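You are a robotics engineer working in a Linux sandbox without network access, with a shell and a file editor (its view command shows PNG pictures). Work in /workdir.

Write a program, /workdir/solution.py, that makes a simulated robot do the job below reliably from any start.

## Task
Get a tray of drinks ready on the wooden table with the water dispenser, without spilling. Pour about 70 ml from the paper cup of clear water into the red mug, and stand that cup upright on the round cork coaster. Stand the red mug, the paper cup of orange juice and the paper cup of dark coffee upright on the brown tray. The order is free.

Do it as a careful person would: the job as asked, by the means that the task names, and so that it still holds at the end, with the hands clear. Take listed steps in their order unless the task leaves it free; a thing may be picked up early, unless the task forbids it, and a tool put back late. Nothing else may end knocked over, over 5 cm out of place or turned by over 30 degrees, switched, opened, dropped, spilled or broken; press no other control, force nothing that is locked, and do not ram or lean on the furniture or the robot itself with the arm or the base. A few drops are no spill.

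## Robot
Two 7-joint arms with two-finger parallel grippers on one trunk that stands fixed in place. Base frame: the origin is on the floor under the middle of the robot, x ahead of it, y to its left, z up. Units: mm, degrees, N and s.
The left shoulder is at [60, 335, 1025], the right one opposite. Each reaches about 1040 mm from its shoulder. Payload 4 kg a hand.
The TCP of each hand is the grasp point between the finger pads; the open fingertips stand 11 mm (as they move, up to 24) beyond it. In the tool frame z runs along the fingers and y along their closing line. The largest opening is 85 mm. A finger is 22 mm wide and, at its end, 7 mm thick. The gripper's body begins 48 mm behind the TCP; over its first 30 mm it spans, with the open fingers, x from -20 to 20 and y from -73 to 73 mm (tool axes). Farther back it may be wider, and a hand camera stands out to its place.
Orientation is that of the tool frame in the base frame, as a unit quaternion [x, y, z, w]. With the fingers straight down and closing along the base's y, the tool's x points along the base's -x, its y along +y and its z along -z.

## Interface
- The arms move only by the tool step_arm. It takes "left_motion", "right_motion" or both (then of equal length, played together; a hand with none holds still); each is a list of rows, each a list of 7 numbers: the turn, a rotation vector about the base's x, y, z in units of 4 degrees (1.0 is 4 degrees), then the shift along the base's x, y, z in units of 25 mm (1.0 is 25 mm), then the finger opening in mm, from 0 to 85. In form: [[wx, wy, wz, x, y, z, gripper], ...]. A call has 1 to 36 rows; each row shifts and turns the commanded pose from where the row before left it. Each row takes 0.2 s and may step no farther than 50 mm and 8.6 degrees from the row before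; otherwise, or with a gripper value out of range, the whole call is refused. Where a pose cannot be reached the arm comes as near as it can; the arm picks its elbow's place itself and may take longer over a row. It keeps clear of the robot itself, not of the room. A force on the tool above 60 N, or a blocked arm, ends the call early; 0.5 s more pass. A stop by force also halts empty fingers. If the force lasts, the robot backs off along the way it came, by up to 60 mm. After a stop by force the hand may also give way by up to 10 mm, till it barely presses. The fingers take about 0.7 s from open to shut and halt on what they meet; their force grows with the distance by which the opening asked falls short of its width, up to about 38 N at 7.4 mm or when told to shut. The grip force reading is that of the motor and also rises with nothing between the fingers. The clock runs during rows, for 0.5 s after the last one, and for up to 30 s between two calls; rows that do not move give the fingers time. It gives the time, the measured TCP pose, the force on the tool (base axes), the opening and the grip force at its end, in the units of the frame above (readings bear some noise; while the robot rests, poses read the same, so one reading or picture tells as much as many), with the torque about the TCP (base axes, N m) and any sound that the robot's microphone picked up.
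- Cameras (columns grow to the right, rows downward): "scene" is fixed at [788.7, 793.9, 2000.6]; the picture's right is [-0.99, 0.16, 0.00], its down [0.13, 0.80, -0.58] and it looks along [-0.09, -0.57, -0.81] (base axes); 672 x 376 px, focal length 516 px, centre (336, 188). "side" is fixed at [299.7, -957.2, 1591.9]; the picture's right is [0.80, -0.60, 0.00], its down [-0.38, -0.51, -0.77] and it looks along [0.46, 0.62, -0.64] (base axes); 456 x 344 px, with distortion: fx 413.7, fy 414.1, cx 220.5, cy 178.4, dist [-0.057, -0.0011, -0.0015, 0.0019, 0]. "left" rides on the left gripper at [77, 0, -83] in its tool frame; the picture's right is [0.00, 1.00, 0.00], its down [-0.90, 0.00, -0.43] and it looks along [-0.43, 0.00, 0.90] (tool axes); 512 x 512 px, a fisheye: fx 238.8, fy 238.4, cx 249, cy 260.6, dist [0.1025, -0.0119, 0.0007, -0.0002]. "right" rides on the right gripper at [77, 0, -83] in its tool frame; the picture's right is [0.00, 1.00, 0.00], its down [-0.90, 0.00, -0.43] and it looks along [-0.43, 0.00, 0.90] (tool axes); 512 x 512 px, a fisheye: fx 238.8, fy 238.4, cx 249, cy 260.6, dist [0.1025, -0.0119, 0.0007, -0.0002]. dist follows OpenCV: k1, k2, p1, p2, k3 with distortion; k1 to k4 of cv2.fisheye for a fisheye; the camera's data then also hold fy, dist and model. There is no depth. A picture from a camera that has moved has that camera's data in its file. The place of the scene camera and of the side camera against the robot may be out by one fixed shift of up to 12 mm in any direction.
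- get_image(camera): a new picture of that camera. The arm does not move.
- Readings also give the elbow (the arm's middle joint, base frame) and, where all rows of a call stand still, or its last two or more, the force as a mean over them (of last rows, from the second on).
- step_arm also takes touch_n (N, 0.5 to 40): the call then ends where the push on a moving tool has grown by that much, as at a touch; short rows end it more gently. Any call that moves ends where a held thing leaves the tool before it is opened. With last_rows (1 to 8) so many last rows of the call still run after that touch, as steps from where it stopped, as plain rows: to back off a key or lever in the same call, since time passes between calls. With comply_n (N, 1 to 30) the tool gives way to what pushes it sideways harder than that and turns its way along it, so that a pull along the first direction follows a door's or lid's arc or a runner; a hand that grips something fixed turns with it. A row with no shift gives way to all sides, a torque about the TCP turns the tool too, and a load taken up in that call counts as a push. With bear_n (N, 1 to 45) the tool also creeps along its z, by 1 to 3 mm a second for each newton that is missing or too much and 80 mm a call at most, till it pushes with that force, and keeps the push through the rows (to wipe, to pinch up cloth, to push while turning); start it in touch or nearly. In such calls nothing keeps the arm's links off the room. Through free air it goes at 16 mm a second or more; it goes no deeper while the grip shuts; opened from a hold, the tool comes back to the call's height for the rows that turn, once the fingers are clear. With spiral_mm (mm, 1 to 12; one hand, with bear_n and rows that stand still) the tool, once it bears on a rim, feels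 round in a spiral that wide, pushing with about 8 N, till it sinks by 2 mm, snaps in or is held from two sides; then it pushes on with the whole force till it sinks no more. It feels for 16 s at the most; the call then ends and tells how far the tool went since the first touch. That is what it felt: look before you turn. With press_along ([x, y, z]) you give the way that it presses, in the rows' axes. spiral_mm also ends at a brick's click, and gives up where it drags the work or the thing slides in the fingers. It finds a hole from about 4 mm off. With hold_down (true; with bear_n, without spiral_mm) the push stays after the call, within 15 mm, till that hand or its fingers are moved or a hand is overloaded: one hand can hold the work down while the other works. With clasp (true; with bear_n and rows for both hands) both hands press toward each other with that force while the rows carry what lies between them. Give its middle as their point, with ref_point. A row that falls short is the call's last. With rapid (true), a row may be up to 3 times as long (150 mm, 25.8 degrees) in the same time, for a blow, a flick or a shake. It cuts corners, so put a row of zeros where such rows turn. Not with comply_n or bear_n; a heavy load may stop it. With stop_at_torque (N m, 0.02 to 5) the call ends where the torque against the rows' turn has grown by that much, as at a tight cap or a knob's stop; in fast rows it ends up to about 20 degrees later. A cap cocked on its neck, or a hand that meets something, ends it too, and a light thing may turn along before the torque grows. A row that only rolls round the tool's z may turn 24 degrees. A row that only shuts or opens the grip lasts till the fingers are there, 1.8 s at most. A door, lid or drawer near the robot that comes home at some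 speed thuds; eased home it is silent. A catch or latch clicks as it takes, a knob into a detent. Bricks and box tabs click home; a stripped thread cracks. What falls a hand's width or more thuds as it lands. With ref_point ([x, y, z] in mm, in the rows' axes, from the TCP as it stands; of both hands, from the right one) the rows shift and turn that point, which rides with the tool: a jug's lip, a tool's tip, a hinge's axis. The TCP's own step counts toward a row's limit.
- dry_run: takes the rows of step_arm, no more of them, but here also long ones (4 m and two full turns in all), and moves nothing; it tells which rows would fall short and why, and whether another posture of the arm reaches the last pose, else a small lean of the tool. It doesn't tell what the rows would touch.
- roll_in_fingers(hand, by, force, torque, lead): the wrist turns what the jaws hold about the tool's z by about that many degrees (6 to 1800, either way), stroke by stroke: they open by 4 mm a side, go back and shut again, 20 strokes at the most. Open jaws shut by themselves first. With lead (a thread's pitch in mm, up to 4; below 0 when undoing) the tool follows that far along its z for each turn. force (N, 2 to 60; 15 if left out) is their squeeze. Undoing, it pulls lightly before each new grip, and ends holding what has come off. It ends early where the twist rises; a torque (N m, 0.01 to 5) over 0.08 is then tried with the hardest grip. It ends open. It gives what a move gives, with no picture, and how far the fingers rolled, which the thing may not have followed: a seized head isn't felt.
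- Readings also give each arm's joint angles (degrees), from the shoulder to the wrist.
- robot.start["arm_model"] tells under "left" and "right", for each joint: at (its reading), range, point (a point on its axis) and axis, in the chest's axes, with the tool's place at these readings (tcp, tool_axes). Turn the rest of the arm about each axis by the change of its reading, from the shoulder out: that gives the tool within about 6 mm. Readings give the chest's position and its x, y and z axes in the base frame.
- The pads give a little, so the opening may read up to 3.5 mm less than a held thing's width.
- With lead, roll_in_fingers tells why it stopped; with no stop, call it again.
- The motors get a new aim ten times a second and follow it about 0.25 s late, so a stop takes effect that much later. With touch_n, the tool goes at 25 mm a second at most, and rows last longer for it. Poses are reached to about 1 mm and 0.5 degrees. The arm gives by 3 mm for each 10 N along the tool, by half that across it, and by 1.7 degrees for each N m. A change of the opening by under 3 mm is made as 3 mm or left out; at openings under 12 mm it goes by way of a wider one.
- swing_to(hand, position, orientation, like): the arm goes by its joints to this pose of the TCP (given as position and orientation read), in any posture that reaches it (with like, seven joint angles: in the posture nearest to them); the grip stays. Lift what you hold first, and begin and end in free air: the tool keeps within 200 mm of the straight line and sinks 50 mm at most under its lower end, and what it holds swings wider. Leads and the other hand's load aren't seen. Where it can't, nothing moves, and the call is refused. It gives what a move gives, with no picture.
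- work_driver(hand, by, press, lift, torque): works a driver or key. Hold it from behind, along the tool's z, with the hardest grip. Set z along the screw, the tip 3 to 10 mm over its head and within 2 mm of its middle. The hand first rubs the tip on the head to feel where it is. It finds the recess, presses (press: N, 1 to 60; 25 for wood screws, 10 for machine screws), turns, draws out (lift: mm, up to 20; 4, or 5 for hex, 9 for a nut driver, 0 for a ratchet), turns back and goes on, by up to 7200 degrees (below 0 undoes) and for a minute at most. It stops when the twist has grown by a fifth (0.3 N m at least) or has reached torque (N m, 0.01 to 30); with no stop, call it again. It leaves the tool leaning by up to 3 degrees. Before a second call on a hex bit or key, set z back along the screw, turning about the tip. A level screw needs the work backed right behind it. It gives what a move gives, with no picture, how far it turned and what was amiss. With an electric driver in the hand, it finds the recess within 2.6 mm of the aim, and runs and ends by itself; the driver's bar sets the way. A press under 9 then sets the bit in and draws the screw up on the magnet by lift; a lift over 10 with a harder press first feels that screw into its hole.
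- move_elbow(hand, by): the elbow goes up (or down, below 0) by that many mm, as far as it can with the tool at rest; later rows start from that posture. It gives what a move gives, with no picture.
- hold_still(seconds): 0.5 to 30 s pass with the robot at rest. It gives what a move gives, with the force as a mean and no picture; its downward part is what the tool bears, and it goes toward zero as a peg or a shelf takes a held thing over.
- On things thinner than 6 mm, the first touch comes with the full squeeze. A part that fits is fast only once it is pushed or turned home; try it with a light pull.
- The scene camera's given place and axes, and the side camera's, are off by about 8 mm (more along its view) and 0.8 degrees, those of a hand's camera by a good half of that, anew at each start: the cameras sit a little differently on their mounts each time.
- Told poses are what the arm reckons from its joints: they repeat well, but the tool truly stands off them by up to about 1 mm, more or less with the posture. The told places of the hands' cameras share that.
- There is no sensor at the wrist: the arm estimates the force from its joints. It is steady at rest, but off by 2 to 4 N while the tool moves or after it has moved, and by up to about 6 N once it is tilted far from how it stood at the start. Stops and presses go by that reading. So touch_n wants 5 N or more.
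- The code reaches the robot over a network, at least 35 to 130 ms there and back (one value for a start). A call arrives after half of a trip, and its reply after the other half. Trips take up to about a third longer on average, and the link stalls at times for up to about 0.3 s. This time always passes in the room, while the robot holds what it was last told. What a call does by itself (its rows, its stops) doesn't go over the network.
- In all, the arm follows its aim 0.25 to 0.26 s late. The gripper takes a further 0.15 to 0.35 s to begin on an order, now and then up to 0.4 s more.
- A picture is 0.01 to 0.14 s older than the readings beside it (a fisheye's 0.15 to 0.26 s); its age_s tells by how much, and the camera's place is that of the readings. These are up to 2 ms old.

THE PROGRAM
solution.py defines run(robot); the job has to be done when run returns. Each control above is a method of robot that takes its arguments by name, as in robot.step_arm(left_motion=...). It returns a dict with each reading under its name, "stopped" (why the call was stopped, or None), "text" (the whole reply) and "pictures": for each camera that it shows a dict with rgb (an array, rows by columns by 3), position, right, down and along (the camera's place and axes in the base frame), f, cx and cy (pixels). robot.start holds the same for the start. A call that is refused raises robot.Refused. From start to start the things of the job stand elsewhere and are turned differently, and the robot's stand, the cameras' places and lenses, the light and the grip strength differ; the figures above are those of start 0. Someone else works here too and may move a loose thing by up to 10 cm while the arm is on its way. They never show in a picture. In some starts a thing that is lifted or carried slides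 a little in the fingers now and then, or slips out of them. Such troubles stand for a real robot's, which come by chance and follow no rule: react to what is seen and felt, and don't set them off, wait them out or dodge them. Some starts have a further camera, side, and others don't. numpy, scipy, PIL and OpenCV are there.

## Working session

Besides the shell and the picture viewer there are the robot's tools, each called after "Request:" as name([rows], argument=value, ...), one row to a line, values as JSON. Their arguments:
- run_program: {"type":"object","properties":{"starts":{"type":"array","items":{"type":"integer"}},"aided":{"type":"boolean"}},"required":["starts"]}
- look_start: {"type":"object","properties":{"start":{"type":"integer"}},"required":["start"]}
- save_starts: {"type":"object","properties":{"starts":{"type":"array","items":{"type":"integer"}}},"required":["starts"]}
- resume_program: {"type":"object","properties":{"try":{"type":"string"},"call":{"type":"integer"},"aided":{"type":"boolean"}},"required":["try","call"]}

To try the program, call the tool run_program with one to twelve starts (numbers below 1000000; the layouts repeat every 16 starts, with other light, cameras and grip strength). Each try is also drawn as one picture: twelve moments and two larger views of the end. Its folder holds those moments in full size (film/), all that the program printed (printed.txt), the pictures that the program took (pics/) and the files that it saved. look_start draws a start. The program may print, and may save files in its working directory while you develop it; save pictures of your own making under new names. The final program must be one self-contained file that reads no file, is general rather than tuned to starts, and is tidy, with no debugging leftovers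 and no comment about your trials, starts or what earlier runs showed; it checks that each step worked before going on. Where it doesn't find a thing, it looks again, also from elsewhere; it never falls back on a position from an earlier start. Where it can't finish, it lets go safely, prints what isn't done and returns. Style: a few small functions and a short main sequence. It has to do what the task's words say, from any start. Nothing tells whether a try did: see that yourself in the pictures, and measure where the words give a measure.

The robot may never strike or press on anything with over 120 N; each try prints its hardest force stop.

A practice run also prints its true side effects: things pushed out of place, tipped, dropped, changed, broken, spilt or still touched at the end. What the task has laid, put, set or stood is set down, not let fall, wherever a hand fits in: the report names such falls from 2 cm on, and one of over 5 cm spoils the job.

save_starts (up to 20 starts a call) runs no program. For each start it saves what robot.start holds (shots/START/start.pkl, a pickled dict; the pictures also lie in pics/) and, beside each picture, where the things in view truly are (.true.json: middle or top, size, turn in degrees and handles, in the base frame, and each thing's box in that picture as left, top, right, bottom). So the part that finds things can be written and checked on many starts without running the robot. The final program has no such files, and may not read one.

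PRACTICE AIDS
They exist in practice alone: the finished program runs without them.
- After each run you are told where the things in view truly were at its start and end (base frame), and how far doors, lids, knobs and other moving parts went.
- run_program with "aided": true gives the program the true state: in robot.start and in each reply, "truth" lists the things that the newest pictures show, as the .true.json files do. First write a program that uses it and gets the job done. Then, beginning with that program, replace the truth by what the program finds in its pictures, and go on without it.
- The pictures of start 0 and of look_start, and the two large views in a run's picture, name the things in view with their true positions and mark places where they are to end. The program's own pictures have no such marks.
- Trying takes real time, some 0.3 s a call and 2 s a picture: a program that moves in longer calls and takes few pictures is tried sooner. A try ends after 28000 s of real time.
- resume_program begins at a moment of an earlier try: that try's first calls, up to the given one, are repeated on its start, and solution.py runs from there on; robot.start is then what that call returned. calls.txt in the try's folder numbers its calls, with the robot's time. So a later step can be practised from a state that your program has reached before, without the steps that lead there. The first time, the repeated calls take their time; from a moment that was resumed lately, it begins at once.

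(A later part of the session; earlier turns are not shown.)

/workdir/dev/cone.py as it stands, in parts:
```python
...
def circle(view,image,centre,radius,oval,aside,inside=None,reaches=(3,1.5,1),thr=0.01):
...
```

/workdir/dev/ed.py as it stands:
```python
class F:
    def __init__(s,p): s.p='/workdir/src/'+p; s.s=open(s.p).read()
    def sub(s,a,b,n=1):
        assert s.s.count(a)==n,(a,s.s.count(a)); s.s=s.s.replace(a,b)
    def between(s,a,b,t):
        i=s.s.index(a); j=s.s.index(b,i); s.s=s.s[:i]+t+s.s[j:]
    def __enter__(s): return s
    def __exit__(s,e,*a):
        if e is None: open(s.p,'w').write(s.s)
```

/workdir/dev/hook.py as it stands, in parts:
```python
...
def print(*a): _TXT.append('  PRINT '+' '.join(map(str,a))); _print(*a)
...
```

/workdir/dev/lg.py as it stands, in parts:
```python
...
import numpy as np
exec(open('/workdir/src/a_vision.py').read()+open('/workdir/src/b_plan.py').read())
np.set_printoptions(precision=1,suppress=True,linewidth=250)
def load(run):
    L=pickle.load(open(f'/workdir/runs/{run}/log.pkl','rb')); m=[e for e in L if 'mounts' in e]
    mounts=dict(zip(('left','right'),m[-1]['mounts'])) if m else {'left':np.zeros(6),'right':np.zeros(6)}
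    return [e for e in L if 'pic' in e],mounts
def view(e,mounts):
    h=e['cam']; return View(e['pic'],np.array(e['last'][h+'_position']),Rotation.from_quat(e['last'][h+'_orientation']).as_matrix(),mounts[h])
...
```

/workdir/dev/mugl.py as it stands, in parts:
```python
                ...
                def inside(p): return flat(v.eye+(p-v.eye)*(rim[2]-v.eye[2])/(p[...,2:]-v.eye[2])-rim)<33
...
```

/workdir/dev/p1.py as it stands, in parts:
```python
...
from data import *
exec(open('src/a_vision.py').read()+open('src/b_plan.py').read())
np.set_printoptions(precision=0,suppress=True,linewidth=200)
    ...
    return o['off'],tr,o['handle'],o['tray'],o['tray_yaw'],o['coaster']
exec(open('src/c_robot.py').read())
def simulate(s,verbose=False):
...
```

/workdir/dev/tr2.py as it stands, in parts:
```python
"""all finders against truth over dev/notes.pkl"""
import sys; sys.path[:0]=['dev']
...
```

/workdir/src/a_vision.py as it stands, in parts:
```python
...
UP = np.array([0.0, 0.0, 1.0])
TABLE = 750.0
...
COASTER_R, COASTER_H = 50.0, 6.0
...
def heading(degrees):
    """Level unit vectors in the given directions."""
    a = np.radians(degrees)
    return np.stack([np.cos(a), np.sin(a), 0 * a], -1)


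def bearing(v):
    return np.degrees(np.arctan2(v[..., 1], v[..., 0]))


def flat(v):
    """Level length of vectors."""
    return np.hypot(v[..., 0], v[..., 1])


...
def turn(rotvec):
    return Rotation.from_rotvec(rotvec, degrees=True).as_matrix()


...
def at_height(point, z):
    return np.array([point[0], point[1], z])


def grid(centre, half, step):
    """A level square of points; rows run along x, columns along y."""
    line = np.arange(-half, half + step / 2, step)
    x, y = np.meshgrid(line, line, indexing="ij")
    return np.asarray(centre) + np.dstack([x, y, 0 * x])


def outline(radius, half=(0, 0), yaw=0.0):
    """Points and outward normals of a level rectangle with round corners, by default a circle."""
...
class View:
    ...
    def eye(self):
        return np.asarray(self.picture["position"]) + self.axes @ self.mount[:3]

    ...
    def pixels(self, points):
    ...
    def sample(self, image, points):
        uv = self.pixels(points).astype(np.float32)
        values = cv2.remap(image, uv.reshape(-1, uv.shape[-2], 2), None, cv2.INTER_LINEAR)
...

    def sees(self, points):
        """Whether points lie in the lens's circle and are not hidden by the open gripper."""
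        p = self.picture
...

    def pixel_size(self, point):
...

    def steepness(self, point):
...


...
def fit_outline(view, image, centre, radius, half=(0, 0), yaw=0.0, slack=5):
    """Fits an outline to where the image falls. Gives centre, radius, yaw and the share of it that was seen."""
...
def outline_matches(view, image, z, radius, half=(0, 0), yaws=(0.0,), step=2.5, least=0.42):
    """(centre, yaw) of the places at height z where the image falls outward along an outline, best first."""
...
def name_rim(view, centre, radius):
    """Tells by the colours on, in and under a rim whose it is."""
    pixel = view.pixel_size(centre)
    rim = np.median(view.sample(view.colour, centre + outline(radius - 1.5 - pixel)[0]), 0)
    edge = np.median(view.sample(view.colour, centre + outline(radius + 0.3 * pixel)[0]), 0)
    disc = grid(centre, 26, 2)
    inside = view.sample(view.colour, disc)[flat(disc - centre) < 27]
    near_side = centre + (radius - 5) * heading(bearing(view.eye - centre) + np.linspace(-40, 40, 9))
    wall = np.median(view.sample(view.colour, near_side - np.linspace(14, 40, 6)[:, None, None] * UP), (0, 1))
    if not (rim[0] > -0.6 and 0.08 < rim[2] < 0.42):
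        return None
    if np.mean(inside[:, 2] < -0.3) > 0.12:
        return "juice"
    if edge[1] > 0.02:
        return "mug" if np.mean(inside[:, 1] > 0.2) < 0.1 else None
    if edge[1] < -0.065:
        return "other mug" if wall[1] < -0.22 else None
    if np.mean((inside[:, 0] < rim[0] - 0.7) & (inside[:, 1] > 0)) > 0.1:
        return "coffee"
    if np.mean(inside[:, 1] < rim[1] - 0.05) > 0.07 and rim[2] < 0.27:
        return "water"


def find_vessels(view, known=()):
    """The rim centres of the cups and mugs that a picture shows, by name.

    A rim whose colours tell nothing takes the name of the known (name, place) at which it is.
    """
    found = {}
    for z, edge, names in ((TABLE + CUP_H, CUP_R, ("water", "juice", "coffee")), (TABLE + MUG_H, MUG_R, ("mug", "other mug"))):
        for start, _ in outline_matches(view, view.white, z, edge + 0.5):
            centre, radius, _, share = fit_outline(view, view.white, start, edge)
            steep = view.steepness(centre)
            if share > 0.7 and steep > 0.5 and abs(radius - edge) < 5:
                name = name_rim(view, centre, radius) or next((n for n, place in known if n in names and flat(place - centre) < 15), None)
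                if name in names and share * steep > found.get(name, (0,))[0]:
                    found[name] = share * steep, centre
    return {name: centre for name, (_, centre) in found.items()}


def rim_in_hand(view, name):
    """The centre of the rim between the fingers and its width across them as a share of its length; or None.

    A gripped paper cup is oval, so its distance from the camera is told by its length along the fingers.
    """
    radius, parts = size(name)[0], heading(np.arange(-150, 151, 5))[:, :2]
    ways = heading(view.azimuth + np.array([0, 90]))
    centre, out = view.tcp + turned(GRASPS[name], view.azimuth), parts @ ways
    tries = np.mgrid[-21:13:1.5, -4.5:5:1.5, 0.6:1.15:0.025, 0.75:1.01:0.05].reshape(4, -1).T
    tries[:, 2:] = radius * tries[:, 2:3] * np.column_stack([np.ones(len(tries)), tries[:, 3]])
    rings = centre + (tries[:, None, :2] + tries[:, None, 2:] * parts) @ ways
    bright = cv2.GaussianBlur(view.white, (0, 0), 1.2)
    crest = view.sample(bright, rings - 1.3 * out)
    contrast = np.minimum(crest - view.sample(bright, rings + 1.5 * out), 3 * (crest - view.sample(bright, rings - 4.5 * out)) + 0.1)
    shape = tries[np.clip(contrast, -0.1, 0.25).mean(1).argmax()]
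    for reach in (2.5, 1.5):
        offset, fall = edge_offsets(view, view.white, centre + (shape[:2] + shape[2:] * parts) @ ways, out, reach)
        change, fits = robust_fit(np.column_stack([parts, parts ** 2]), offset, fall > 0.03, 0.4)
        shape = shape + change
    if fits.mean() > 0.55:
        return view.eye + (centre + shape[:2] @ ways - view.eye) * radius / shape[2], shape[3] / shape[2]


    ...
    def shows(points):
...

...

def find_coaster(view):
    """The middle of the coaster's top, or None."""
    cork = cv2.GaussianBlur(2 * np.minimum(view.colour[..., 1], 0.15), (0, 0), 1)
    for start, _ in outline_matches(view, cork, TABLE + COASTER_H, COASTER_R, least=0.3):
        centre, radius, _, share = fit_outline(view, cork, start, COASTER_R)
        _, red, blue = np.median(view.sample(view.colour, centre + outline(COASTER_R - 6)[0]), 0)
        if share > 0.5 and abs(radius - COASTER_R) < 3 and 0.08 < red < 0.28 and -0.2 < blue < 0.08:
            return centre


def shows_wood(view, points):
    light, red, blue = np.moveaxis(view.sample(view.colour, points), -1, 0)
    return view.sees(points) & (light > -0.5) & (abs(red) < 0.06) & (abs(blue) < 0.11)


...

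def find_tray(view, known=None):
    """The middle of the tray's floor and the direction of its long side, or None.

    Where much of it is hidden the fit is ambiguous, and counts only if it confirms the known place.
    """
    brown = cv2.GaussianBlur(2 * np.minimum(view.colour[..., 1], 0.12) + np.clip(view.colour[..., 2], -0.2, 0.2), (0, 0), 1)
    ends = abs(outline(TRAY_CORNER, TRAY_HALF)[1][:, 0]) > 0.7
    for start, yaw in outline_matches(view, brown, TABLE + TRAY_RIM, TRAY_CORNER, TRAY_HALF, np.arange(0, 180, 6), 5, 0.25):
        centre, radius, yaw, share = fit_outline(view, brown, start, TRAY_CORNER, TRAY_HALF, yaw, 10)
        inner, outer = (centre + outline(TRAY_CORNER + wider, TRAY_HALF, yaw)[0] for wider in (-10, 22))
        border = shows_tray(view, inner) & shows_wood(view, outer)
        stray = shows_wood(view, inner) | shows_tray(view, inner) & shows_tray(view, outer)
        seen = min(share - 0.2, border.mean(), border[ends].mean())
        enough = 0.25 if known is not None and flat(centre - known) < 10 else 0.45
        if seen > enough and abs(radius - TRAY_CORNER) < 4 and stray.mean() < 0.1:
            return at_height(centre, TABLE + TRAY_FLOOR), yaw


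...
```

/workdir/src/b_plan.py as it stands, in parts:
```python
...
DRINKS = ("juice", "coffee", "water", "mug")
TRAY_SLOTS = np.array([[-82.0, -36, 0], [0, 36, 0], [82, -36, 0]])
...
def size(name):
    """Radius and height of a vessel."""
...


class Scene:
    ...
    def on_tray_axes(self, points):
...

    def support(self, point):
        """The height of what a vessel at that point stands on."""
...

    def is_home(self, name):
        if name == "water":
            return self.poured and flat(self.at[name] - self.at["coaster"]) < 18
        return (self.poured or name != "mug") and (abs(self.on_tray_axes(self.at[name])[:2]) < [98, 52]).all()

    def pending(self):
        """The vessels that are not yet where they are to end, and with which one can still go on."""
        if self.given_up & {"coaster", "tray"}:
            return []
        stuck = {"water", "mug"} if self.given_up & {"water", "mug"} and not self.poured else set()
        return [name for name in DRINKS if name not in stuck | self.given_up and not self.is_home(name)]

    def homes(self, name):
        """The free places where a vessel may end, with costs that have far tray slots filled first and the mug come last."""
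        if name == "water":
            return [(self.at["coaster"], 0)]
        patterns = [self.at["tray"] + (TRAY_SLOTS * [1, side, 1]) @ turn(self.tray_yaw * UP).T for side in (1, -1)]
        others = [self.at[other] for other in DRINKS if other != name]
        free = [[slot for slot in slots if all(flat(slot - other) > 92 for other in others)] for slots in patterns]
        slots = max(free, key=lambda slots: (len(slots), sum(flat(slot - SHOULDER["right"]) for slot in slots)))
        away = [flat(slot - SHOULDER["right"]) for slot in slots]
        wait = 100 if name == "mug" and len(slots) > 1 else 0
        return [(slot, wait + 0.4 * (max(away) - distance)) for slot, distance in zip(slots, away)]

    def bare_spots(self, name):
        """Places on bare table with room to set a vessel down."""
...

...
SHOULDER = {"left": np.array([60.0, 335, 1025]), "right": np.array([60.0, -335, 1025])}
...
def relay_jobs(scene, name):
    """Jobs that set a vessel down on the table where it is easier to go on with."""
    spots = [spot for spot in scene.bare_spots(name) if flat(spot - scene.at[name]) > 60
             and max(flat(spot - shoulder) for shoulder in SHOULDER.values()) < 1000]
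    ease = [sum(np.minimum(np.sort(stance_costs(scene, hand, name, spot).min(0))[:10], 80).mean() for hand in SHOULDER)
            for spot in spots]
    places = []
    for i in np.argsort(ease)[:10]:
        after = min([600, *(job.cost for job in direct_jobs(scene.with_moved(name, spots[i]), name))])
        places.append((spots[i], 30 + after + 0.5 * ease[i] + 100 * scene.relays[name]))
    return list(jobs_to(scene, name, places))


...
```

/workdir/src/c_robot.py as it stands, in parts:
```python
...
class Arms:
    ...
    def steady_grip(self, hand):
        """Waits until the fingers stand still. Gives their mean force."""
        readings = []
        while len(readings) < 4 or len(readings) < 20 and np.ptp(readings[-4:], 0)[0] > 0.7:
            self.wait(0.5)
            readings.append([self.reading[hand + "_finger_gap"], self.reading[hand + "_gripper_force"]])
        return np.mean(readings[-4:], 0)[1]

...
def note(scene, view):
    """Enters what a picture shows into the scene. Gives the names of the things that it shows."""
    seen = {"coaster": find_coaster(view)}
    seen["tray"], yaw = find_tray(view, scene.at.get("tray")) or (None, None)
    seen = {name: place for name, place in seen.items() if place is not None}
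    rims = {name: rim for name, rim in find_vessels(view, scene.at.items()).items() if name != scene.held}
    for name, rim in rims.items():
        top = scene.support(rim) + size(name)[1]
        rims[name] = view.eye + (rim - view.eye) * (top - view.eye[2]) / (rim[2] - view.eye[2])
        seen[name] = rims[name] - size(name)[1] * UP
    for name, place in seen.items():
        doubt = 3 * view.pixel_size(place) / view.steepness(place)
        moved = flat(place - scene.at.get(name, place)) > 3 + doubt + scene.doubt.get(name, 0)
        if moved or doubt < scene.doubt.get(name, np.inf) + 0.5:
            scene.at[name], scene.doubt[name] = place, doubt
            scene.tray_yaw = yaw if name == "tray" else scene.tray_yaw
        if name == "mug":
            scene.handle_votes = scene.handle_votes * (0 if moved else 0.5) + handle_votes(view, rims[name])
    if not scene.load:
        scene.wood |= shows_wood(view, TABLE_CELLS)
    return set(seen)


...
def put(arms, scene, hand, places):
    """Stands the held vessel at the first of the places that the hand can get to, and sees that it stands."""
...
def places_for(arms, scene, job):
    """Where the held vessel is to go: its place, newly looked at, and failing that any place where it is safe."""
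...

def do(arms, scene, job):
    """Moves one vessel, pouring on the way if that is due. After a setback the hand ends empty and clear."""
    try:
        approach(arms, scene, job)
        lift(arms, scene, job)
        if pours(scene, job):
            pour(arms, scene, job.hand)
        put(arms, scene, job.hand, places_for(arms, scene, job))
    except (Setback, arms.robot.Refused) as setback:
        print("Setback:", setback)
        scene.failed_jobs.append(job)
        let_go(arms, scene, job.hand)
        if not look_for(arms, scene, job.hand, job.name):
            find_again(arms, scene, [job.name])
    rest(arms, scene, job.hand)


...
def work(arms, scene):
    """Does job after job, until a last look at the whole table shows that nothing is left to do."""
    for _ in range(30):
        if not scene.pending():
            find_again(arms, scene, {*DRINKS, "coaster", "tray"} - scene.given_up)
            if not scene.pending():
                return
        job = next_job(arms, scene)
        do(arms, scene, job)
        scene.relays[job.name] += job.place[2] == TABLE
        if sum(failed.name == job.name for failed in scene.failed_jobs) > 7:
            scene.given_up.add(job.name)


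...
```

View /workdir/dev/v.png

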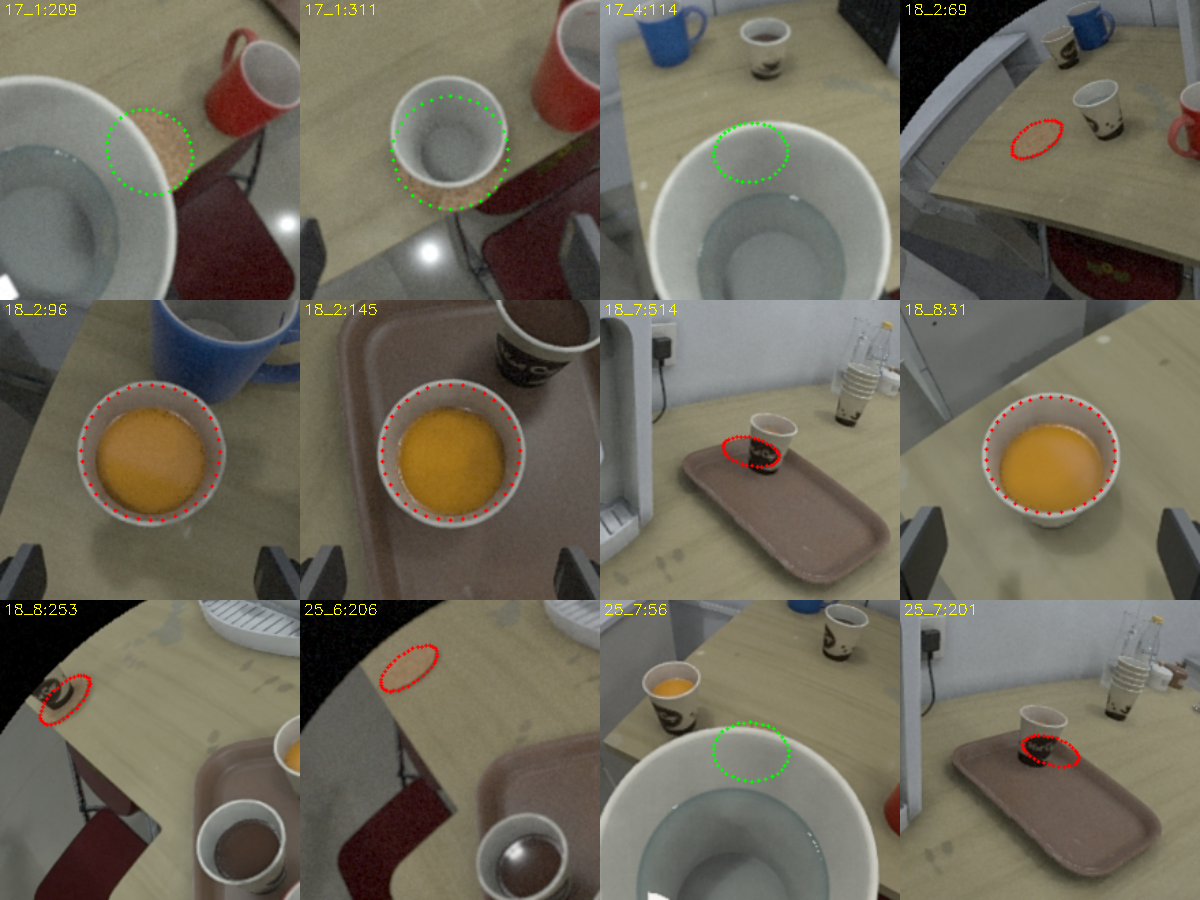

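```bash
cd /workdir; python3 - <<'E'
import sys; sys.path[:0]=['dev']
from ed import F
with F('a_vision.py') as f:
    f.between('def find_coaster','def shows_wood','')
    f.sub('def find_tray(view,','''def find_coaster(view):
    """The middle of the coaster's top, or None."""
    cork = cv2.GaussianBlur(2 * np.minimum(view.colour[..., 1], 0.15), (0, 0), 1)
    for start, _ in outline_matches(view, cork, TABLE + COASTER_H, COASTER_R, least=0.3):
        centre, radius, _, share = fit_outline(view, cork, start, COASTER_R)
        light, red, blue = np.median(view.sample(view.colour, centre + outline(COASTER_R - 6)[0]), 0)
        coloured = light > -0.7 and 0.08 < red < 0.28 and -0.2 < blue < 0.08
        juice = np.mean(view.sample(view.colour, grid(centre, 30, 5))[..., 2] < -0.3) > 0.1
        on_wood = shows_wood(view, centre + outline(COASTER_R + 12)[0]).mean() > 0.3
        if share > 0.5 and abs(radius - COASTER_R) < 3 and view.steepness(centre) > 0.5 and coloured and on_wood and not juice:
            return centre


def find_tray(view,''')
E
cat > dev/tr3.py <<'E'
"""coaster + vessel finders against truth over dev/notes.pkl"""
import sys; sys.path[:0]=['dev']
from lg import *
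E=pickle.load(open('dev/notes.pkl','rb')); out={k:[] for k in('cobad','comiss','vbad','vname','vmiss')}; n=Counter()
print([t for t in E[0]['truth'] if 'cup' in t['name']][:1])
for e in E:
    v=view(e,e['m']); held=e['last'][e['cam']+'_finger_gap']<83
    k='%s:%d%s'%(e['run'][1:].replace('_start','_'),e['n'],'H'*held)
    c=np.array(e['coaster']['top']); r=find_coaster(v)
    if r is None:
        if v.sees(c+outline(50)[0]).mean()>0.9 and v.steepness(c)>0.55: out['comiss'].append(k)
    else:
        n['co']+=1
        if flat(r-c)>7: out['cobad'].append(k+'=%d'%flat(r-c))
    T=[]
    for t in e['truth']:
        if 'centre' in t and t['name'] in('paper cup','mug'):
            p=np.array(t['centre'],float); h=t['size'][2]
            if t['name']=='mug': p-=19*heading(t['yaw'])
            T.append((t['name'],p+h/2*UP))
    F=find_vessels(v); used=set()
    for name,rim in F.items():
        n[name]+=1
        d=[np.linalg.norm(np.cross(p-v.eye,(rim-v.eye)/np.linalg.norm(rim-v.eye))) for _,p in T]; i=int(np.argmin(d)) if d else -1; used.add(i)
        if i<0 or d[i]>7 or (T[i][0]=='mug')!=('mug' in name): out['vbad'].append('%s %s=%d'%(k,name,d[i] if d else -1))
        else: out['vname'].append((e['run'],name,T[i][1][:2].round(-1),k))
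    for i,(nm,p) in enumerate(T):
        if i not in used and v.steepness(p)>0.65 and v.sees(p+outline(40)[0]).all() and flat(p-v.tcp)>30 and p[1]>-860 and not held and p[2]<860: out['vmiss'].append(k+nm[0])
print(n)
V=out.pop('vname'); by={}
for run,name,p,k in V: by.setdefault((run,*p),[]).append((name,k))
for key,l in by.items():
    c=Counter(a for a,b in l)
    if len(c)>1: print(key,dict(c),[b for a,b in l if c[a]==min(c.values())][:3])
for k in out: print(k,*out[k])
E
time python3 dev/tr3.py
```

```text
[{'name': 'paper cup', 'centre': [908.0, 17.0, 790.0], 'size': [70.0, 70.0, 80.0], 'yaw': -60.0, 'tilt': 0, 'foot_top_z': [750.0, 830.0]}]
Counter({'mug': 305, 'juice': 237, 'coffee': 233, 'co': 222, 'water': 204, 'other mug': 104})
('018_start6', np.float64(700.0), np.float64(-150.0)) {'coffee': 4, 'mug': 8} ['18_6:120', '18_6:123', '18_6:131']
('025_start6', np.float64(740.0), np.float64(-440.0)) {'juice': 7, 'mug': 20} ['25_6:98', '25_6:101', '25_6:136H']
cobad 18_2:69H=10 25_6:480=7
comiss 17_1:209H 17_1:301 17_1:304 17_1:311 17_4:114H 18_1:238H 18_1:270 18_1:273 18_2:264 18_2:267 18_2:354 18_5:221 18_5:224 18_5:231 18_5:234 18_5:237 18_8:132H 18_8:154 18_8:157 25_7:56H
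vbad 17_0:7 other mug=147 17_0:10 other mug=136 17_0:18 other mug=141 17_0:310 other mug=339 17_0:318 mug=0 17_1:7 other mug=164 17_1:10 other mug=147 17_1:18 other mug=115 17_1:419 other mug=347 17_1:422 other mug=308 17_1:430 other mug=291 17_3:7 other mug=129 17_3:10 other mug=115 17_4:7 other mug=160 17_4:10 other mug=146 18_1:7 other mug=164 18_1:10 other mug=147 18_1:18 other mug=115 18_1:203 other mug=205 18_2:7 other mug=91 18_2:10 other mug=89 18_2:15 other mug=91 18_2:18 other mug=88 18_2:335 other mug=318 18_2:343 other mug=367 18_2:346 other mug=348 18_2:349 other mug=372 18_2:354 other mug=316 18_2:354 mug=1 18_2:357 other mug=317 18_2:360 other mug=305 18_5:7 other mug=131 18_5:10 other mug=118 18_5:15 other mug=114 18_5:18 other mug=109 18_5:168H other mug=55 18_6:7 other mug=116 18_6:10 other mug=105 18_6:930 other mug=437 18_6:933 other mug=384 18_6:941 other mug=293 18_7:7 other mug=150 18_7:10 other mug=135 18_7:18 other mug=104 18_7:172 other mug=121 18_7:595 other mug=190 18_7:675 other mug=188 18_7:747 other mug=217 18_8:7 other mug=190 18_8:10 other mug=173 18_8:15 other mug=120 18_8:18 other mug=130 25_12:7 other mug=144 25_12:406 mug=1 25_12:406 other mug=336 25_12:409 mug=2 25_12:414 mug=1 25_12:417 mug=1 25_12:425 mug=2 25_12:425 other mug=316 25_12:428 mug=2 25_12:431 other mug=358 25_12:436 mug=1 25_6:7 other mug=115 25_6:10 other mug=104 25_6:18 other mug=93 25_6:293H other mug=68 25_6:402 other mug=439 25_6:405 mug=2 25_6:405 other mug=386 25_6:410 mug=0 25_6:413 other mug=293 25_6:416 mug=1 25_6:421 other mug=413 25_6:424 mug=1 25_6:424 other mug=366 25_6:427 other mug=464 25_6:432 mug=0 25_6:435 other mug=297 25_6:438 mug=1 25_7:7 other mug=151 25_7:10 other mug=136 25_7:18 other mug=105 25_7:322 other mug=270 25_7:325 mug=3 25_7:325 other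 mug=248 25_7:328 other mug=294 25_7:336 other mug=251 25_9:7 other mug=197 25_9:10 other mug=175 25_9:18 other mug=139
vmiss 17_0:136p 17_0:242p 17_0:279p 17_0:315p 17_0:315p 17_0:318p 17_0:321p 17_0:321p 17_0:324p 17_1:301p 17_1:304p 17_1:311p 17_1:365p 17_1:368p 17_1:427p 18_1:283p 18_5:10p 18_5:131p 18_5:282p 18_6:887p 18_6:921p 18_6:944p 18_7:164p 18_7:167p 18_7:172p 18_7:252p 18_7:580p 18_7:583p 18_7:590p 18_7:654p 25_12:7p 25_12:400p 25_12:414p 25_12:414m 25_12:417m 25_12:420p 25_12:436p 25_12:436m 25_12:442p 25_12:442p 25_6:359p 25_6:393p 25_6:396p 25_6:410m 25_6:416m 25_6:432m 25_6:438p 25_6:438m 25_6:452p 25_6:476p 25_6:480p 25_6:488p 25_6:492p 25_6:496p 25_7:250p 25_7:333p 25_7:333p 25_7:336p 25_7:339p 25_7:342p 25_9:255p 25_9:427p 25_9:588p 25_9:800p
real	1m33.225s
user	1m31.088s
sys	0m3.425s
```

```bash
cd /workdir; cat > /tmp/t.py <<'E'
import sys; sys.path[:0]=['dev']
from lg import *
E=pickle.load(open('dev/notes.pkl','rb'))
pick=sys.argv[1:]
ims=[]; np.set_printoptions(precision=2)
for e in E:
    k='%s:%d'%(e['run'][1:].replace('_start','_'),e['n'])
    if k not in pick: continue
    v=view(e,e['m']); c=at_height(e['tray']['top'],820); F=find_vessels(v)
    im=(255*(e['pic']['rgb'][:,:,::-1]/255)**.7).astype(np.uint8); o=np.clip(v.pixels(c).astype(int)-60,0,392); x,y=o
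    im=cv2.resize(im[y:y+120,x:x+120],(360,360),interpolation=cv2.INTER_CUBIC)
    for n,r in F.items():
        u=(3*(v.pixels(r)-o+.5)-.5).astype(int); cv2.putText(im,n,tuple(u),0,.5,(0,255,0)); cv2.circle(im,tuple(u),2,(0,255,0),-1)
    cv2.putText(im,k,(3,14),0,.5,(0,255,255)); ims.append(im)
ims+=[ims[0]*0]*(-len(ims)%4)
cv2.imwrite('dev/v.png',np.vstack([np.hstack(ims[j:j+4]) for j in range(0,len(ims),4)]))
E
python3 /tmp/t.py 17_0:318 18_2:354 25_12:406 25_12:414 25_6:410 25_7:333 17_0:321 25_12:442
```

```text
(no output)
```

View /workdir/dev/v.png

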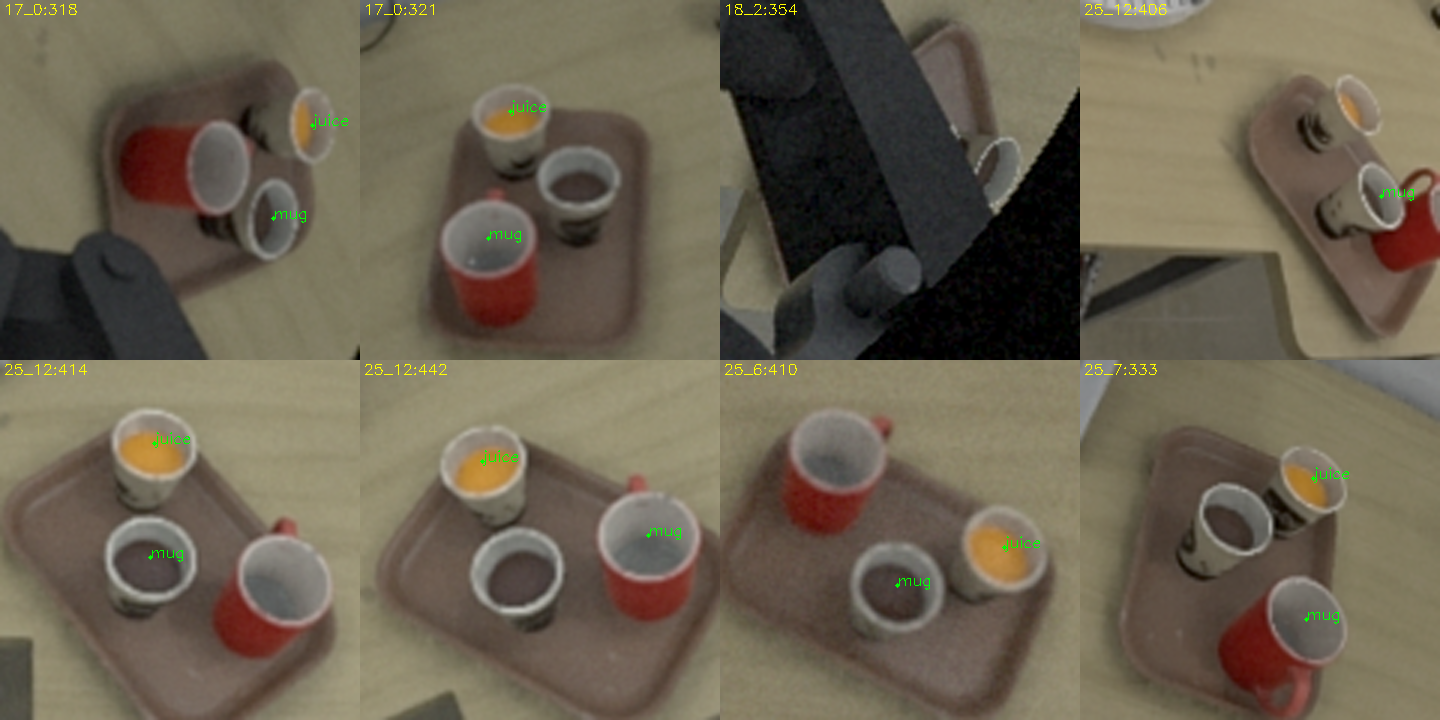

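```bash
cd /workdir; cat > dev/feat.py <<'E'
import sys; sys.path[:0]=['dev']
from lg import *
E=pickle.load(open('dev/notes.pkl','rb')); R=[]
for e in E:
    v=view(e,e['m']); held=e['last'][e['cam']+'_finger_gap']<83
    for t in e['truth']:
        if 'centre' not in t or t['name'] not in('paper cup','mug') or t['centre'][1]<-1060 or t['centre'][2]>805 or t['centre'][0]>1050: continue
        if t['size'][2] not in (80,95) or sum(np.allclose(u.get('centre',[0,0,0])[:2],t['centre'][:2],atol=3) for u in e['truth'] if u['name']==t['name'])>1: continue
        p=np.array(t['centre'],float); mug=t['name']=='mug'
        if mug: p-=19*heading(t['yaw'])
        p0=p.copy(); p=p+t['size'][2]/2*UP; z=TABLE+t['size'][2]; p=v.eye+(p-v.eye)*(z-v.eye[2])/(p[2]-v.eye[2])
        if v.steepness(p)<0.5: continue
        centre,radius,_,share=fit_outline(v,v.white,p,39 if mug else 36.5)
        if share<0.7 or flat(centre-p)>8: continue
        pixel=v.pixel_size(centre)
        rim = np.median(v.sample(v.colour, centre + outline(radius - 1.5 - pixel)[0]), 0)
        edge = np.median(v.sample(v.colour, centre + outline(radius + 0.3 * pixel)[0]), 0)
        disc = grid(centre, 26, 2); inside = v.sample(v.colour, disc)[flat(disc - centre) < 27]
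        near_side = centre + (radius - 5) * heading(bearing(v.eye - centre) + np.linspace(-40, 40, 9))
        wall = np.median(v.sample(v.colour, near_side - np.linspace(14, 40, 6)[:, None, None] * UP), (0, 1))
        tray=flat(p0-e['tray']['top'])<130
        R.append(dict(k='%s:%d'%(e['run'][1:].replace('_start','_'),e['n']),run=e['run'],pos=tuple((p0[:2]/30).round()),mug=mug,tray=tray,name=name_rim(v,centre,radius),rim=rim,edge=edge,inside=inside,wall=wall,steep=v.steepness(p),pixel=pixel,radius=radius))
by={}
for r in R: by.setdefault((r['run'],r['pos'],r['mug']),[]).append(r['name'])
for r in R:
    c=Counter(n for n in by[r['run'],r['pos'],r['mug']] if n in('juice','coffee','water'))
    r['true']='mug' if r['mug'] else c.most_common(1)[0][0] if c else 'coffee' if r['tray'] else '?'
pickle.dump(R,open('dev/feat.pkl','wb'))
E
python3 dev/feat.py; cat > /tmp/u.py <<'E'
import pickle,numpy as np
from collections import Counter
R=pickle.load(open('dev/feat.pkl','rb')); np.set_printoptions(precision=2,suppress=True,linewidth=200)
fs=dict(edge=lambda r:r['edge'][1],rimred=lambda r:r['rim'][1],rimblue=lambda r:r['rim'][2],wall=lambda r:r['wall'][1],wall_st=lambda r:r['wall'][1] if r['steep']<0.93 else np.nan,dark=lambda r:np.mean((r['inside'][:,0]<r['rim'][0]-0.7)&(r['inside'][:,1]>0)),
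 dark2=lambda r:np.mean((r['inside'][:,0]<r['rim'][0]-0.5)&(r['inside'][:,1]>r['rim'][1]+0.06)),cyan=lambda r:np.mean(r['inside'][:,1]<r['rim'][1]-0.05))
for n in('mug','coffee','water','juice','?'):
  for tray in (0,1):
    S=[r for r in R if r['true']==n and r['tray']==tray]
    if not S: continue
    print(n,'tray'*tray,dict(Counter(r['name'] for r in S)))
    print('    ',*['%s%s'%(k,np.nanpercentile([f(r) for r in S],[0,3,50,97,100])) for k,f in fs.items()])
E
python3 /tmp/u.py
```

```text
mug  {'mug': 221, None: 3, 'other mug': 14}
     edge[-0.19 -0.13  0.17  0.41  0.45] rimred[-0.1  -0.09  0.02  0.09  0.13] rimblue[0.19 0.2  0.24 0.31 0.34] wall[-0.86 -0.76  0.93  1.59  1.67] wall_st[-0.86 -0.78  1.23  1.61  1.67] dark[0.   0.   0.   0.07 0.14] dark2[0.   0.   0.   0.01 0.16] cyan[0.   0.   0.61 1.   1.  ]
mug tray {'mug': 82}
     edge[0.04 0.06 0.23 0.37 0.38] rimred[-0.03 -0.03  0.06  0.12  0.13] rimblue[0.17 0.19 0.24 0.25 0.26] wall[-0.1  -0.08  1.4   1.72  1.8 ] wall_st[0.4  0.77 1.53 1.74 1.8 ] dark[0.   0.   0.   0.02 0.04] dark2[0.   0.   0.   0.   0.01] cyan[0.15 0.42 0.96 1.   1.  ]
coffee  {'coffee': 138, None: 3, 'water': 4}
     edge[-0.04 -0.04 -0.03 -0.02 -0.01] rimred[-0.08 -0.07 -0.06 -0.04 -0.04] rimblue[0.15 0.16 0.21 0.25 0.25] wall[-0.09 -0.06  0.    0.04  0.05] wall_st[-0.09 -0.05  0.    0.04  0.05] dark[0.   0.03 0.42 0.82 0.86] dark2[0.   0.11 0.44 0.83 0.87] cyan[0.   0.   0.   0.07 0.67]
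coffee tray {'coffee': 108, None: 13, 'mug': 24, 'water': 1}
     edge[-0.03 -0.03  0.    0.04  0.07] rimred[-0.07 -0.07 -0.05 -0.02 -0.02] rimblue[0.14 0.19 0.23 0.25 0.25] wall[-0.1  -0.05  0.01  0.07  0.12] wall_st[-0.1  -0.04  0.02  0.07  0.12] dark[0.   0.1  0.56 0.83 0.89] dark2[0.   0.1  0.55 0.83 0.89] cyan[0.   0.   0.   0.1  0.28]
water  {'water': 197, None: 41, 'mug': 1}
     edge[-0.05 -0.04 -0.03 -0.02  0.03] rimred[-0.08 -0.08 -0.07 -0.05 -0.05] rimblue[0.15 0.18 0.22 0.25 0.25] wall[-0.16 -0.09  0.    0.03  0.06] wall_st[-0.13 -0.09  0.    0.03  0.06] dark[0. 0. 0. 0. 0.] dark2[0. 0. 0. 0. 0.] cyan[0.   0.   0.32 0.67 0.95]
juice  {'juice': 98, None: 1}
     edge[-0.08 -0.06 -0.03  0.    0.  ] rimred[-0.05 -0.03 -0.    0.03  0.05] rimblue[0.1  0.1  0.18 0.22 0.24] wall[-0.03 -0.03  0.    0.03  0.24] wall_st[-0.03 -0.02  0.    0.02  0.03] dark[0.   0.   0.   0.03 0.05] dark2[0.   0.   0.   0.27 0.38] cyan[0. 0. 0. 0. 0.]
juice tray {'juice': 167, None: 6}
     edge[-0.03 -0.02 -0.    0.04  0.06] rimred[-0.05 -0.03 -0.01  0.03  0.04] rimblue[0.1  0.12 0.18 0.23 0.24] wall[-0.06 -0.02  0.02  0.1   0.2 ] wall_st[-0.06 -0.02  0.02  0.07  0.09] dark[0.   0.   0.   0.12 0.24] dark2[0.   0.   0.16 0.43 0.56] cyan[0. 0. 0. 0. 0.]
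?  {None: 12}
     edge[-0.04 -0.04 -0.03 -0.01 -0.01] rimred[-0.07 -0.07 -0.06 -0.05 -0.05] rimblue[0.18 0.18 0.22 0.24 0.24] wall[-0.07 -0.06  0.03  0.05  0.05] wall_st[-0.06 -0.04  0.03  0.05  0.05] dark[0. 0. 0. 0. 0.] dark2[0. 0. 0. 0. 0.] cyan[0.   0.   0.   0.02 0.03]
```

```bash
cd /workdir; cat >> /tmp/u.py <<'E'
print()
for r in R:
    if (r['true'],r['name']) in(('coffee','water'),('water','mug')) or r['true']=='coffee' and fs['dark2'](r)<0.08 or r['true']=='mug' and r['wall'][1]>-0.2 and (fs['dark2'](r)>0.04 or max(r['wall'][1]-0.2,r['edge'][1])<0.12):
        print(r['k'],r['true'],r['name'],'steep %.2f px %.1f'%(r['steep'],r['pixel']),*['%s %.2f'%(k,f(r)) for k,f in fs.items() if k!='wall_st'])
W=[r for r in R if r['true'] in('water','?')]
print('water steep hist',[(s,sum(r['name']=='water' for r in W if s<=r['steep']<s+.1),sum(s<=r['steep']<s+.1 for r in W)) for s in (.5,.6,.7,.8,.9)])
E
python3 /tmp/u.py | sed -n '17,60p'
```

```text
17_0:80 mug mug steep 0.65 px 0.8 edge 0.20 rimred -0.02 rimblue 0.25 wall 1.23 dark 0.01 dark2 0.16 cyan 0.00
17_0:122 mug None steep 0.64 px 1.7 edge 0.02 rimred -0.01 rimblue 0.23 wall -0.08 dark 0.00 dark2 0.00 cyan 0.00
17_0:307 coffee None steep 0.51 px 4.3 edge -0.01 rimred -0.03 rimblue 0.19 wall -0.01 dark 0.00 dark2 0.00 cyan 0.00
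17_1:287 mug mug steep 0.83 px 1.3 edge 0.05 rimred 0.00 rimblue 0.23 wall -0.08 dark 0.00 dark2 0.00 cyan 0.29
18_1:256 mug mug steep 0.83 px 1.3 edge 0.06 rimred 0.00 rimblue 0.23 wall -0.09 dark 0.03 dark2 0.00 cyan 0.19
18_2:21 mug mug steep 0.99 px 2.2 edge 0.09 rimred 0.03 rimblue 0.22 wall 0.17 dark 0.02 dark2 0.00 cyan 0.78
18_2:354 water mug steep 1.00 px 2.2 edge 0.03 rimred -0.05 rimblue 0.19 wall -0.06 dark 0.00 dark2 0.00 cyan 0.94
18_6:15 mug None steep 0.63 px 3.5 edge 0.00 rimred -0.00 rimblue 0.23 wall 1.48 dark 0.00 dark2 0.06 cyan 0.03
18_6:504 coffee water steep 0.89 px 0.7 edge -0.03 rimred -0.07 rimblue 0.24 wall -0.02 dark 0.00 dark2 0.00 cyan 0.52
18_6:507 coffee water steep 0.93 px 0.9 edge -0.03 rimred -0.07 rimblue 0.24 wall -0.05 dark 0.00 dark2 0.00 cyan 0.67
18_6:597 coffee water steep 0.92 px 0.9 edge -0.03 rimred -0.07 rimblue 0.23 wall -0.03 dark 0.00 dark2 0.00 cyan 0.57
18_6:603 coffee water steep 0.92 px 0.3 edge -0.04 rimred -0.08 rimblue 0.25 wall -0.09 dark 0.00 dark2 0.00 cyan 0.42
18_6:933 coffee coffee steep 0.54 px 4.1 edge -0.01 rimred -0.04 rimblue 0.14 wall -0.01 dark 0.12 dark2 0.08 cyan 0.01
25_6:15 mug None steep 0.63 px 3.5 edge 0.00 rimred 0.00 rimblue 0.23 wall 1.47 dark 0.01 dark2 0.04 cyan 0.05
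25_6:402 coffee mug steep 0.52 px 4.2 edge 0.02 rimred -0.03 rimblue 0.23 wall 0.02 dark 0.00 dark2 0.00 cyan 0.02
25_7:322 coffee None steep 0.53 px 4.2 edge 0.00 rimred -0.03 rimblue 0.21 wall 0.04 dark 0.00 dark2 0.00 cyan 0.00
25_7:325 coffee water steep 0.56 px 3.9 edge 0.02 rimred -0.03 rimblue 0.21 wall 0.03 dark 0.08 dark2 0.11 cyan 0.28
water steep hist [(0.5, 8, np.int64(12)), (0.6, 28, np.int64(50)), (0.7, 40, np.int64(59)), (0.8, 65, np.int64(69)), (0.9, 56, np.int64(61))]
```

```bash
cd /workdir; python3 - <<'E'
import sys; sys.path[:0]=['dev']
from ed import F
with F('a_vision.py') as f:
    f.between('''    if not (rim[0] > -0.6''','def find_vessels','''    light, red, blue = inside.T
    if not (rim[0] > -0.6 and 0.08 < rim[2] < 0.42):
        return None
    if np.mean(blue < -0.3) > 0.12:
        return "juice"
    if np.mean((light < rim[0] - 0.5) & (red > rim[1] + 0.06) & (blue > -0.1)) > 0.1 and wall[1] < 0.3:
        return "coffee"
    if (wall[1] > 0.3 or edge[1] > 0.07) and rim[1] > -0.035:
        return "mug" if np.mean(red > 0.2) < 0.1 else None
    if edge[1] < -0.065:
        return "other mug" if wall[1] < -0.22 else None
    if np.mean(red < rim[1] - 0.05) > 0.07 and rim[1] < -0.035 and rim[2] < 0.27:
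        return "water"


''')
with F('c_robot.py') as f:
    f.sub('''        moved = flat(place - scene.at.get(name, place)) > 3 + doubt + scene.doubt.get(name, 0)
''','''        if name in rims and any(scene.doubt[other] < doubt for other in scene.vessels_at(place) - {name}):
            continue
        seen.add(name)
        moved = flat(place - scene.at.get(name, place)) > 3 + doubt + scene.doubt.get(name, 0)
''')
    f.between('''    seen = {"coaster": find_coaster(view)}''','''        doubt = 3 * view''','''    tray, yaw = find_tray(view, scene.at.get("tray")) or (None, None)
    places = {name: place for name, place in (("coaster", find_coaster(view)), ("tray", tray)) if place is not None}
    rims = {name: rim for name, rim in find_vessels(view, scene.at.items()).items() if name != scene.held}
    for name, rim in rims.items():
        top = scene.support(rim) + size(name)[1]
        rims[name] = view.eye + (rim - view.eye) * (top - view.eye[2]) / (rim[2] - view.eye[2])
        places[name] = rims[name] - size(name)[1] * UP
    seen = set()
    for name, place in places.items():
''')
    f.sub('    return set(seen)\n','    return seen\n')
    f.sub('''Gives the names of the things that it shows."""''','''Gives the names of the things that it shows.

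    A vessel that seems to stand where a closer look showed another one is a mix-up.
    """''')
with F('b_plan.py') as f:
    f.between('    def is_home(self','    def pending','''    def vessels_at(self, place, within=40):
        return {name for name in DRINKS if name in self.at and name != self.held and flat(self.at[name] - place) < within}

    def tray_slots(self):
        """Three places in a zigzag on the tray; of the two zigzags the one more in use, or else the farther one."""
        patterns = [self.at["tray"] + (TRAY_SLOTS * [1, side, 1]) @ turn(self.tray_yaw * UP).T for side in (1, -1)]
        return max(patterns, key=lambda slots: (sum(len(self.vessels_at(slot)) for slot in slots),
                                                flat(slots - SHOULDER["right"]).sum()))

    def is_home(self, name):
        """Whether a vessel is finished with. One that is on the tray but off its slots is so once all are there."""
        if name == "water":
            return self.poured and flat(self.at[name] - self.at["coaster"]) < 14
        on_tray = {other for other in DRINKS if (abs(self.on_tray_axes(self.at[other])[:2]) < [96, 50]).all()}
        in_slot = flat(self.tray_slots() - self.at[name]).min() < 15
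        return (self.poured or name != "mug") and name in on_tray and (in_slot or on_tray >= {"juice", "coffee", "mug"})

''')
    f.between('''        patterns = [self.at["tray"] + (TRAY_SLOTS * [1, side, 1]) @ turn(self.tray_yaw * UP).T for side in (1, -1)]
        others''','''        away = [flat''','''        slots = [slot for slot in self.tray_slots() if not self.vessels_at(slot, 90) - {name}]
''')
    f.sub('''    spots = [spot for spot in scene.bare_spots(name) if flat''','''    if scene.relays[name] > 2:
        return []
    spots = [spot for spot in scene.bare_spots(name) if flat''')
with F('c_robot.py') as f:
    f.sub('scene.relays[job.name] += job.place[2] == TABLE','scene.relays[job.name] += job.place[2] == TABLE and job not in scene.failed_jobs[-1:]') if 0 else None
E
python3 dev/feat.py; python3 /tmp/u.py | grep -v "^   " | head -8
```

```text
mug  {'mug': 216, None: 3, 'other mug': 14, 'water': 5}
mug tray {'mug': 82}
coffee  {'coffee': 140, 'water': 4, None: 1}
coffee tray {'coffee': 141, None: 5}
water  {'water': 198, None: 41}
juice  {'juice': 98, None: 1}
juice tray {'juice': 167, None: 6}
?  {None: 12}
```

```bash
cd /workdir; python3 - <<'E'
import sys; sys.path[:0]=['dev']
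from ed import F
with F('a_vision.py') as f:
    f.sub('''    if (wall[1] > 0.3 or edge[1] > 0.07) and rim[1] > -0.035:
        return "mug" if np.mean(red > 0.2) < 0.1 else None
''','''    if wall[1] > 0.3 or edge[1] > 0.07:
        return "mug" if np.mean(red > 0.2) < 0.1 and (rim[1] > -0.035 or edge[1] > 0.12) else None
''')
with F('c_robot.py') as f:
    f.sub('''        put(arms, scene, job.hand, places_for(arms, scene, job))
''','''        put(arms, scene, job.hand, places_for(arms, scene, job))
        scene.relays[job.name] += job.place[2] == TABLE
''')
    f.sub('''        do(arms, scene, job)
        scene.relays[job.name] += job.place[2] == TABLE
''','''        do(arms, scene, job)
''')
E
python3 dev/feat.py; python3 /tmp/u.py | grep -v "^   " | head -8; sed -i "s/if i<0 or d\[i\]>7 or/if name=='other mug': continue\n        if i<0 or d[i]>7 or/" dev/tr3.py; python3 dev/tr3.py | grep -v "^comiss" | cut -c1-700; python3 dev/p1.py | cut -c1-170
```

```text
mug  {'mug': 221, None: 3, 'other mug': 14}
mug tray {'mug': 82}
coffee  {'coffee': 140, 'water': 4, None: 1}
coffee tray {'coffee': 141, None: 5}
water  {'water': 198, None: 41}
juice  {'juice': 98, None: 1}
juice tray {'juice': 167, None: 6}
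?  {None: 12}
[{'name': 'paper cup', 'centre': [908.0, 17.0, 790.0], 'size': [70.0, 70.0, 80.0], 'yaw': -60.0, 'tilt': 0, 'foot_top_z': [750.0, 830.0]}]
Counter({'mug': 300, 'coffee': 272, 'juice': 237, 'co': 222, 'water': 205, 'other mug': 104})
('018_start6', np.float64(700.0), np.float64(-150.0)) {'coffee': 4, 'mug': 8} ['18_6:120', '18_6:123', '18_6:131']
('025_start6', np.float64(740.0), np.float64(-440.0)) {'juice': 7, 'mug': 26} ['25_6:98', '25_6:101', '25_6:136H']
cobad 18_2:69H=10 25_6:480=7
vbad 18_6:907H coffee=70
vmiss 17_0:136p 17_0:242p 17_0:315p 17_0:318p 17_0:321p 17_1:301p 17_1:304p 17_1:311p 17_1:365p 17_1:368p 17_1:427p 18_1:283p 18_5:10p 18_5:131p 18_5:282p 18_6:887p 18_6:921p 18_7:164p 18_7:167p 18_7:172p 18_7:252p 18_7:590p 18_7:654p 25_12:7p 25_12:414p 25_12:436p 25_12:442p 25_6:359p 25_6:393p 25_6:396p 25_6:438p 25_6:452p 25_6:492p 25_6:496p 25_7:333p 25_9:255p 25_9:427p 25_9:588p 25_9:800p
0 True 1s Rj p30 50>-20 c1 | Lw p30 -40>-20 pour-10/65 c2 | Lc p40 -10>-40 c43~ | Rc p40 10>-20 c0 | Rm p40 20>-10 c0
1 True 0s Lc p40 -10>-40 c0 | Rj p40 40>-10 c0 | Lw p50 -20>-30 pour10/65 c4 | Rm p50 10>30 c6
2 True 1s Rc p50 40>-60 c8 #3 | Rj p60 20>-70 c10 #3 | Rw p50 -60>70 pour0/65 c46 | Rm p50 0>-60 c18
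3 True 0s Rw p40 30>40 pour40/65 c0 | Lc p20 0>-30 c22 | Lj p30 0>-40 c55 | Rm p60 30>50 c12
4 True 0s Lj p40 0>-40 c0 | Lw p40 -10>0 pour0/65 c0 | Lc p30 10>-40 c23 | Rm p50 0>0 c10
5 True 0s Lw p40 -20>-30 pour-10/65 c0 | Rj p30 40>-10 c1 | Lc p30 -10>-40 c2 | Rm p50 20>0 c6
6 True 1s Rj p30 20>-10 c6 | Lc p20 -10>-50 c51 | Lm! p30 -30>-40 c349~ | Lw p40 -10>-30 pour-60/-65 c0 | Rm p60 20>40 c12
7 True 1s Rw p40 30>40 pour50/65 c0 | Rj p30 10>-10 c55 | Lc p30 -10>-40 c38~ | Rc p40 10>-10 c0 | Rm p50 80>-10 c14
8 True 0s Lw p40 -20>-30 pour-60/-65 c0 | Rj p40 50>-10 c0 | Lc p30 -10>-50 c22 #1 | Rm p60 10>30 c15
9 True 0s Rw p40 30>40 pour50/65 c0 | Rj p40 50>-20 c0 | Rc p30 30>-10 c3 | Rm p40 40>-40 c6
10 True 1s Lw p40 -20>-30 pour-60/-65 c0 | Rj p40 50>-10 c0 | Lc p40 -10>-20 c33~ | Rc p40 40>-20 c0 | Rm p50 -60>10 c15
11 True 0s Lw p40 -10>-30 pour0/65 c0 | Lc p40 -10>-40 c6 | Rj p20 50>-10 c18 | Rm p50 70>0 c21
12 True 3s Rj p20 40>-10 c18 | Lc p20 -10>-50 c19 | Lw p40 -20>-30 c633~ | Lm p20 -40>-10 c76~ | Lw p40 -30>-20 pour-30/-65 c0 | Lm p40 -30>-40 c152~ | Rm p50 -40>20 c17
13 True 1s Rw p40 20>30 pour50/65 c0 | Rj p40 50>-20 c11 | Lc p40 -10>-40 c38~ | Rc p40 10>-10 c0 | Rm p50 -10>-20 c8
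14 True 4s Lw p50 -30>-10 pour-80/-65 c4 | Lc p40 -10>-40 c33~ | Rc p40 10>-10 c0 | Lj p40 0>-40 c33~ | Rj p40 10>-30 c0 | Rm p50 40>-40 c9
15 True 0s Rj p40 10>-50 c0 | Rc p40 -10>-60 c0 | Rw p50 -50>-60 pour-60/-65 c38 | Rm p50 -70>-80 c14
```

```bash
cd /workdir; cat > /tmp/t.py <<'E'
import sys; sys.path[:0]=['dev']
from lg import *
E,m=load(sys.argv[1]); e=[e for e in E if e['n']==int(sys.argv[2])][0]; v=view(e,m)
im=cv2.resize((255*(e['pic']['rgb'][:,:,::-1]/255)**.7).astype(np.uint8),(768,768))
for n,r in find_vessels(v).items():
    for p in v.pixels(r+outline(size(n)[0])[0])[::2]: cv2.circle(im,tuple((1.5*p).astype(int)),1,(0,255,0),-1)
    cv2.putText(im,n,tuple((1.5*v.pixels(r)).astype(int)),0,.5,(0,255,0)); print(n,r)
cv2.imwrite('dev/v.png',im)
E
cp /tmp/t.py dev/sv.py; python3 dev/sv.py 018_start6 907
```

```text
coffee [ 954.3 -111.2  830. ]
juice [ 732.3 -445.2  830. ]
```

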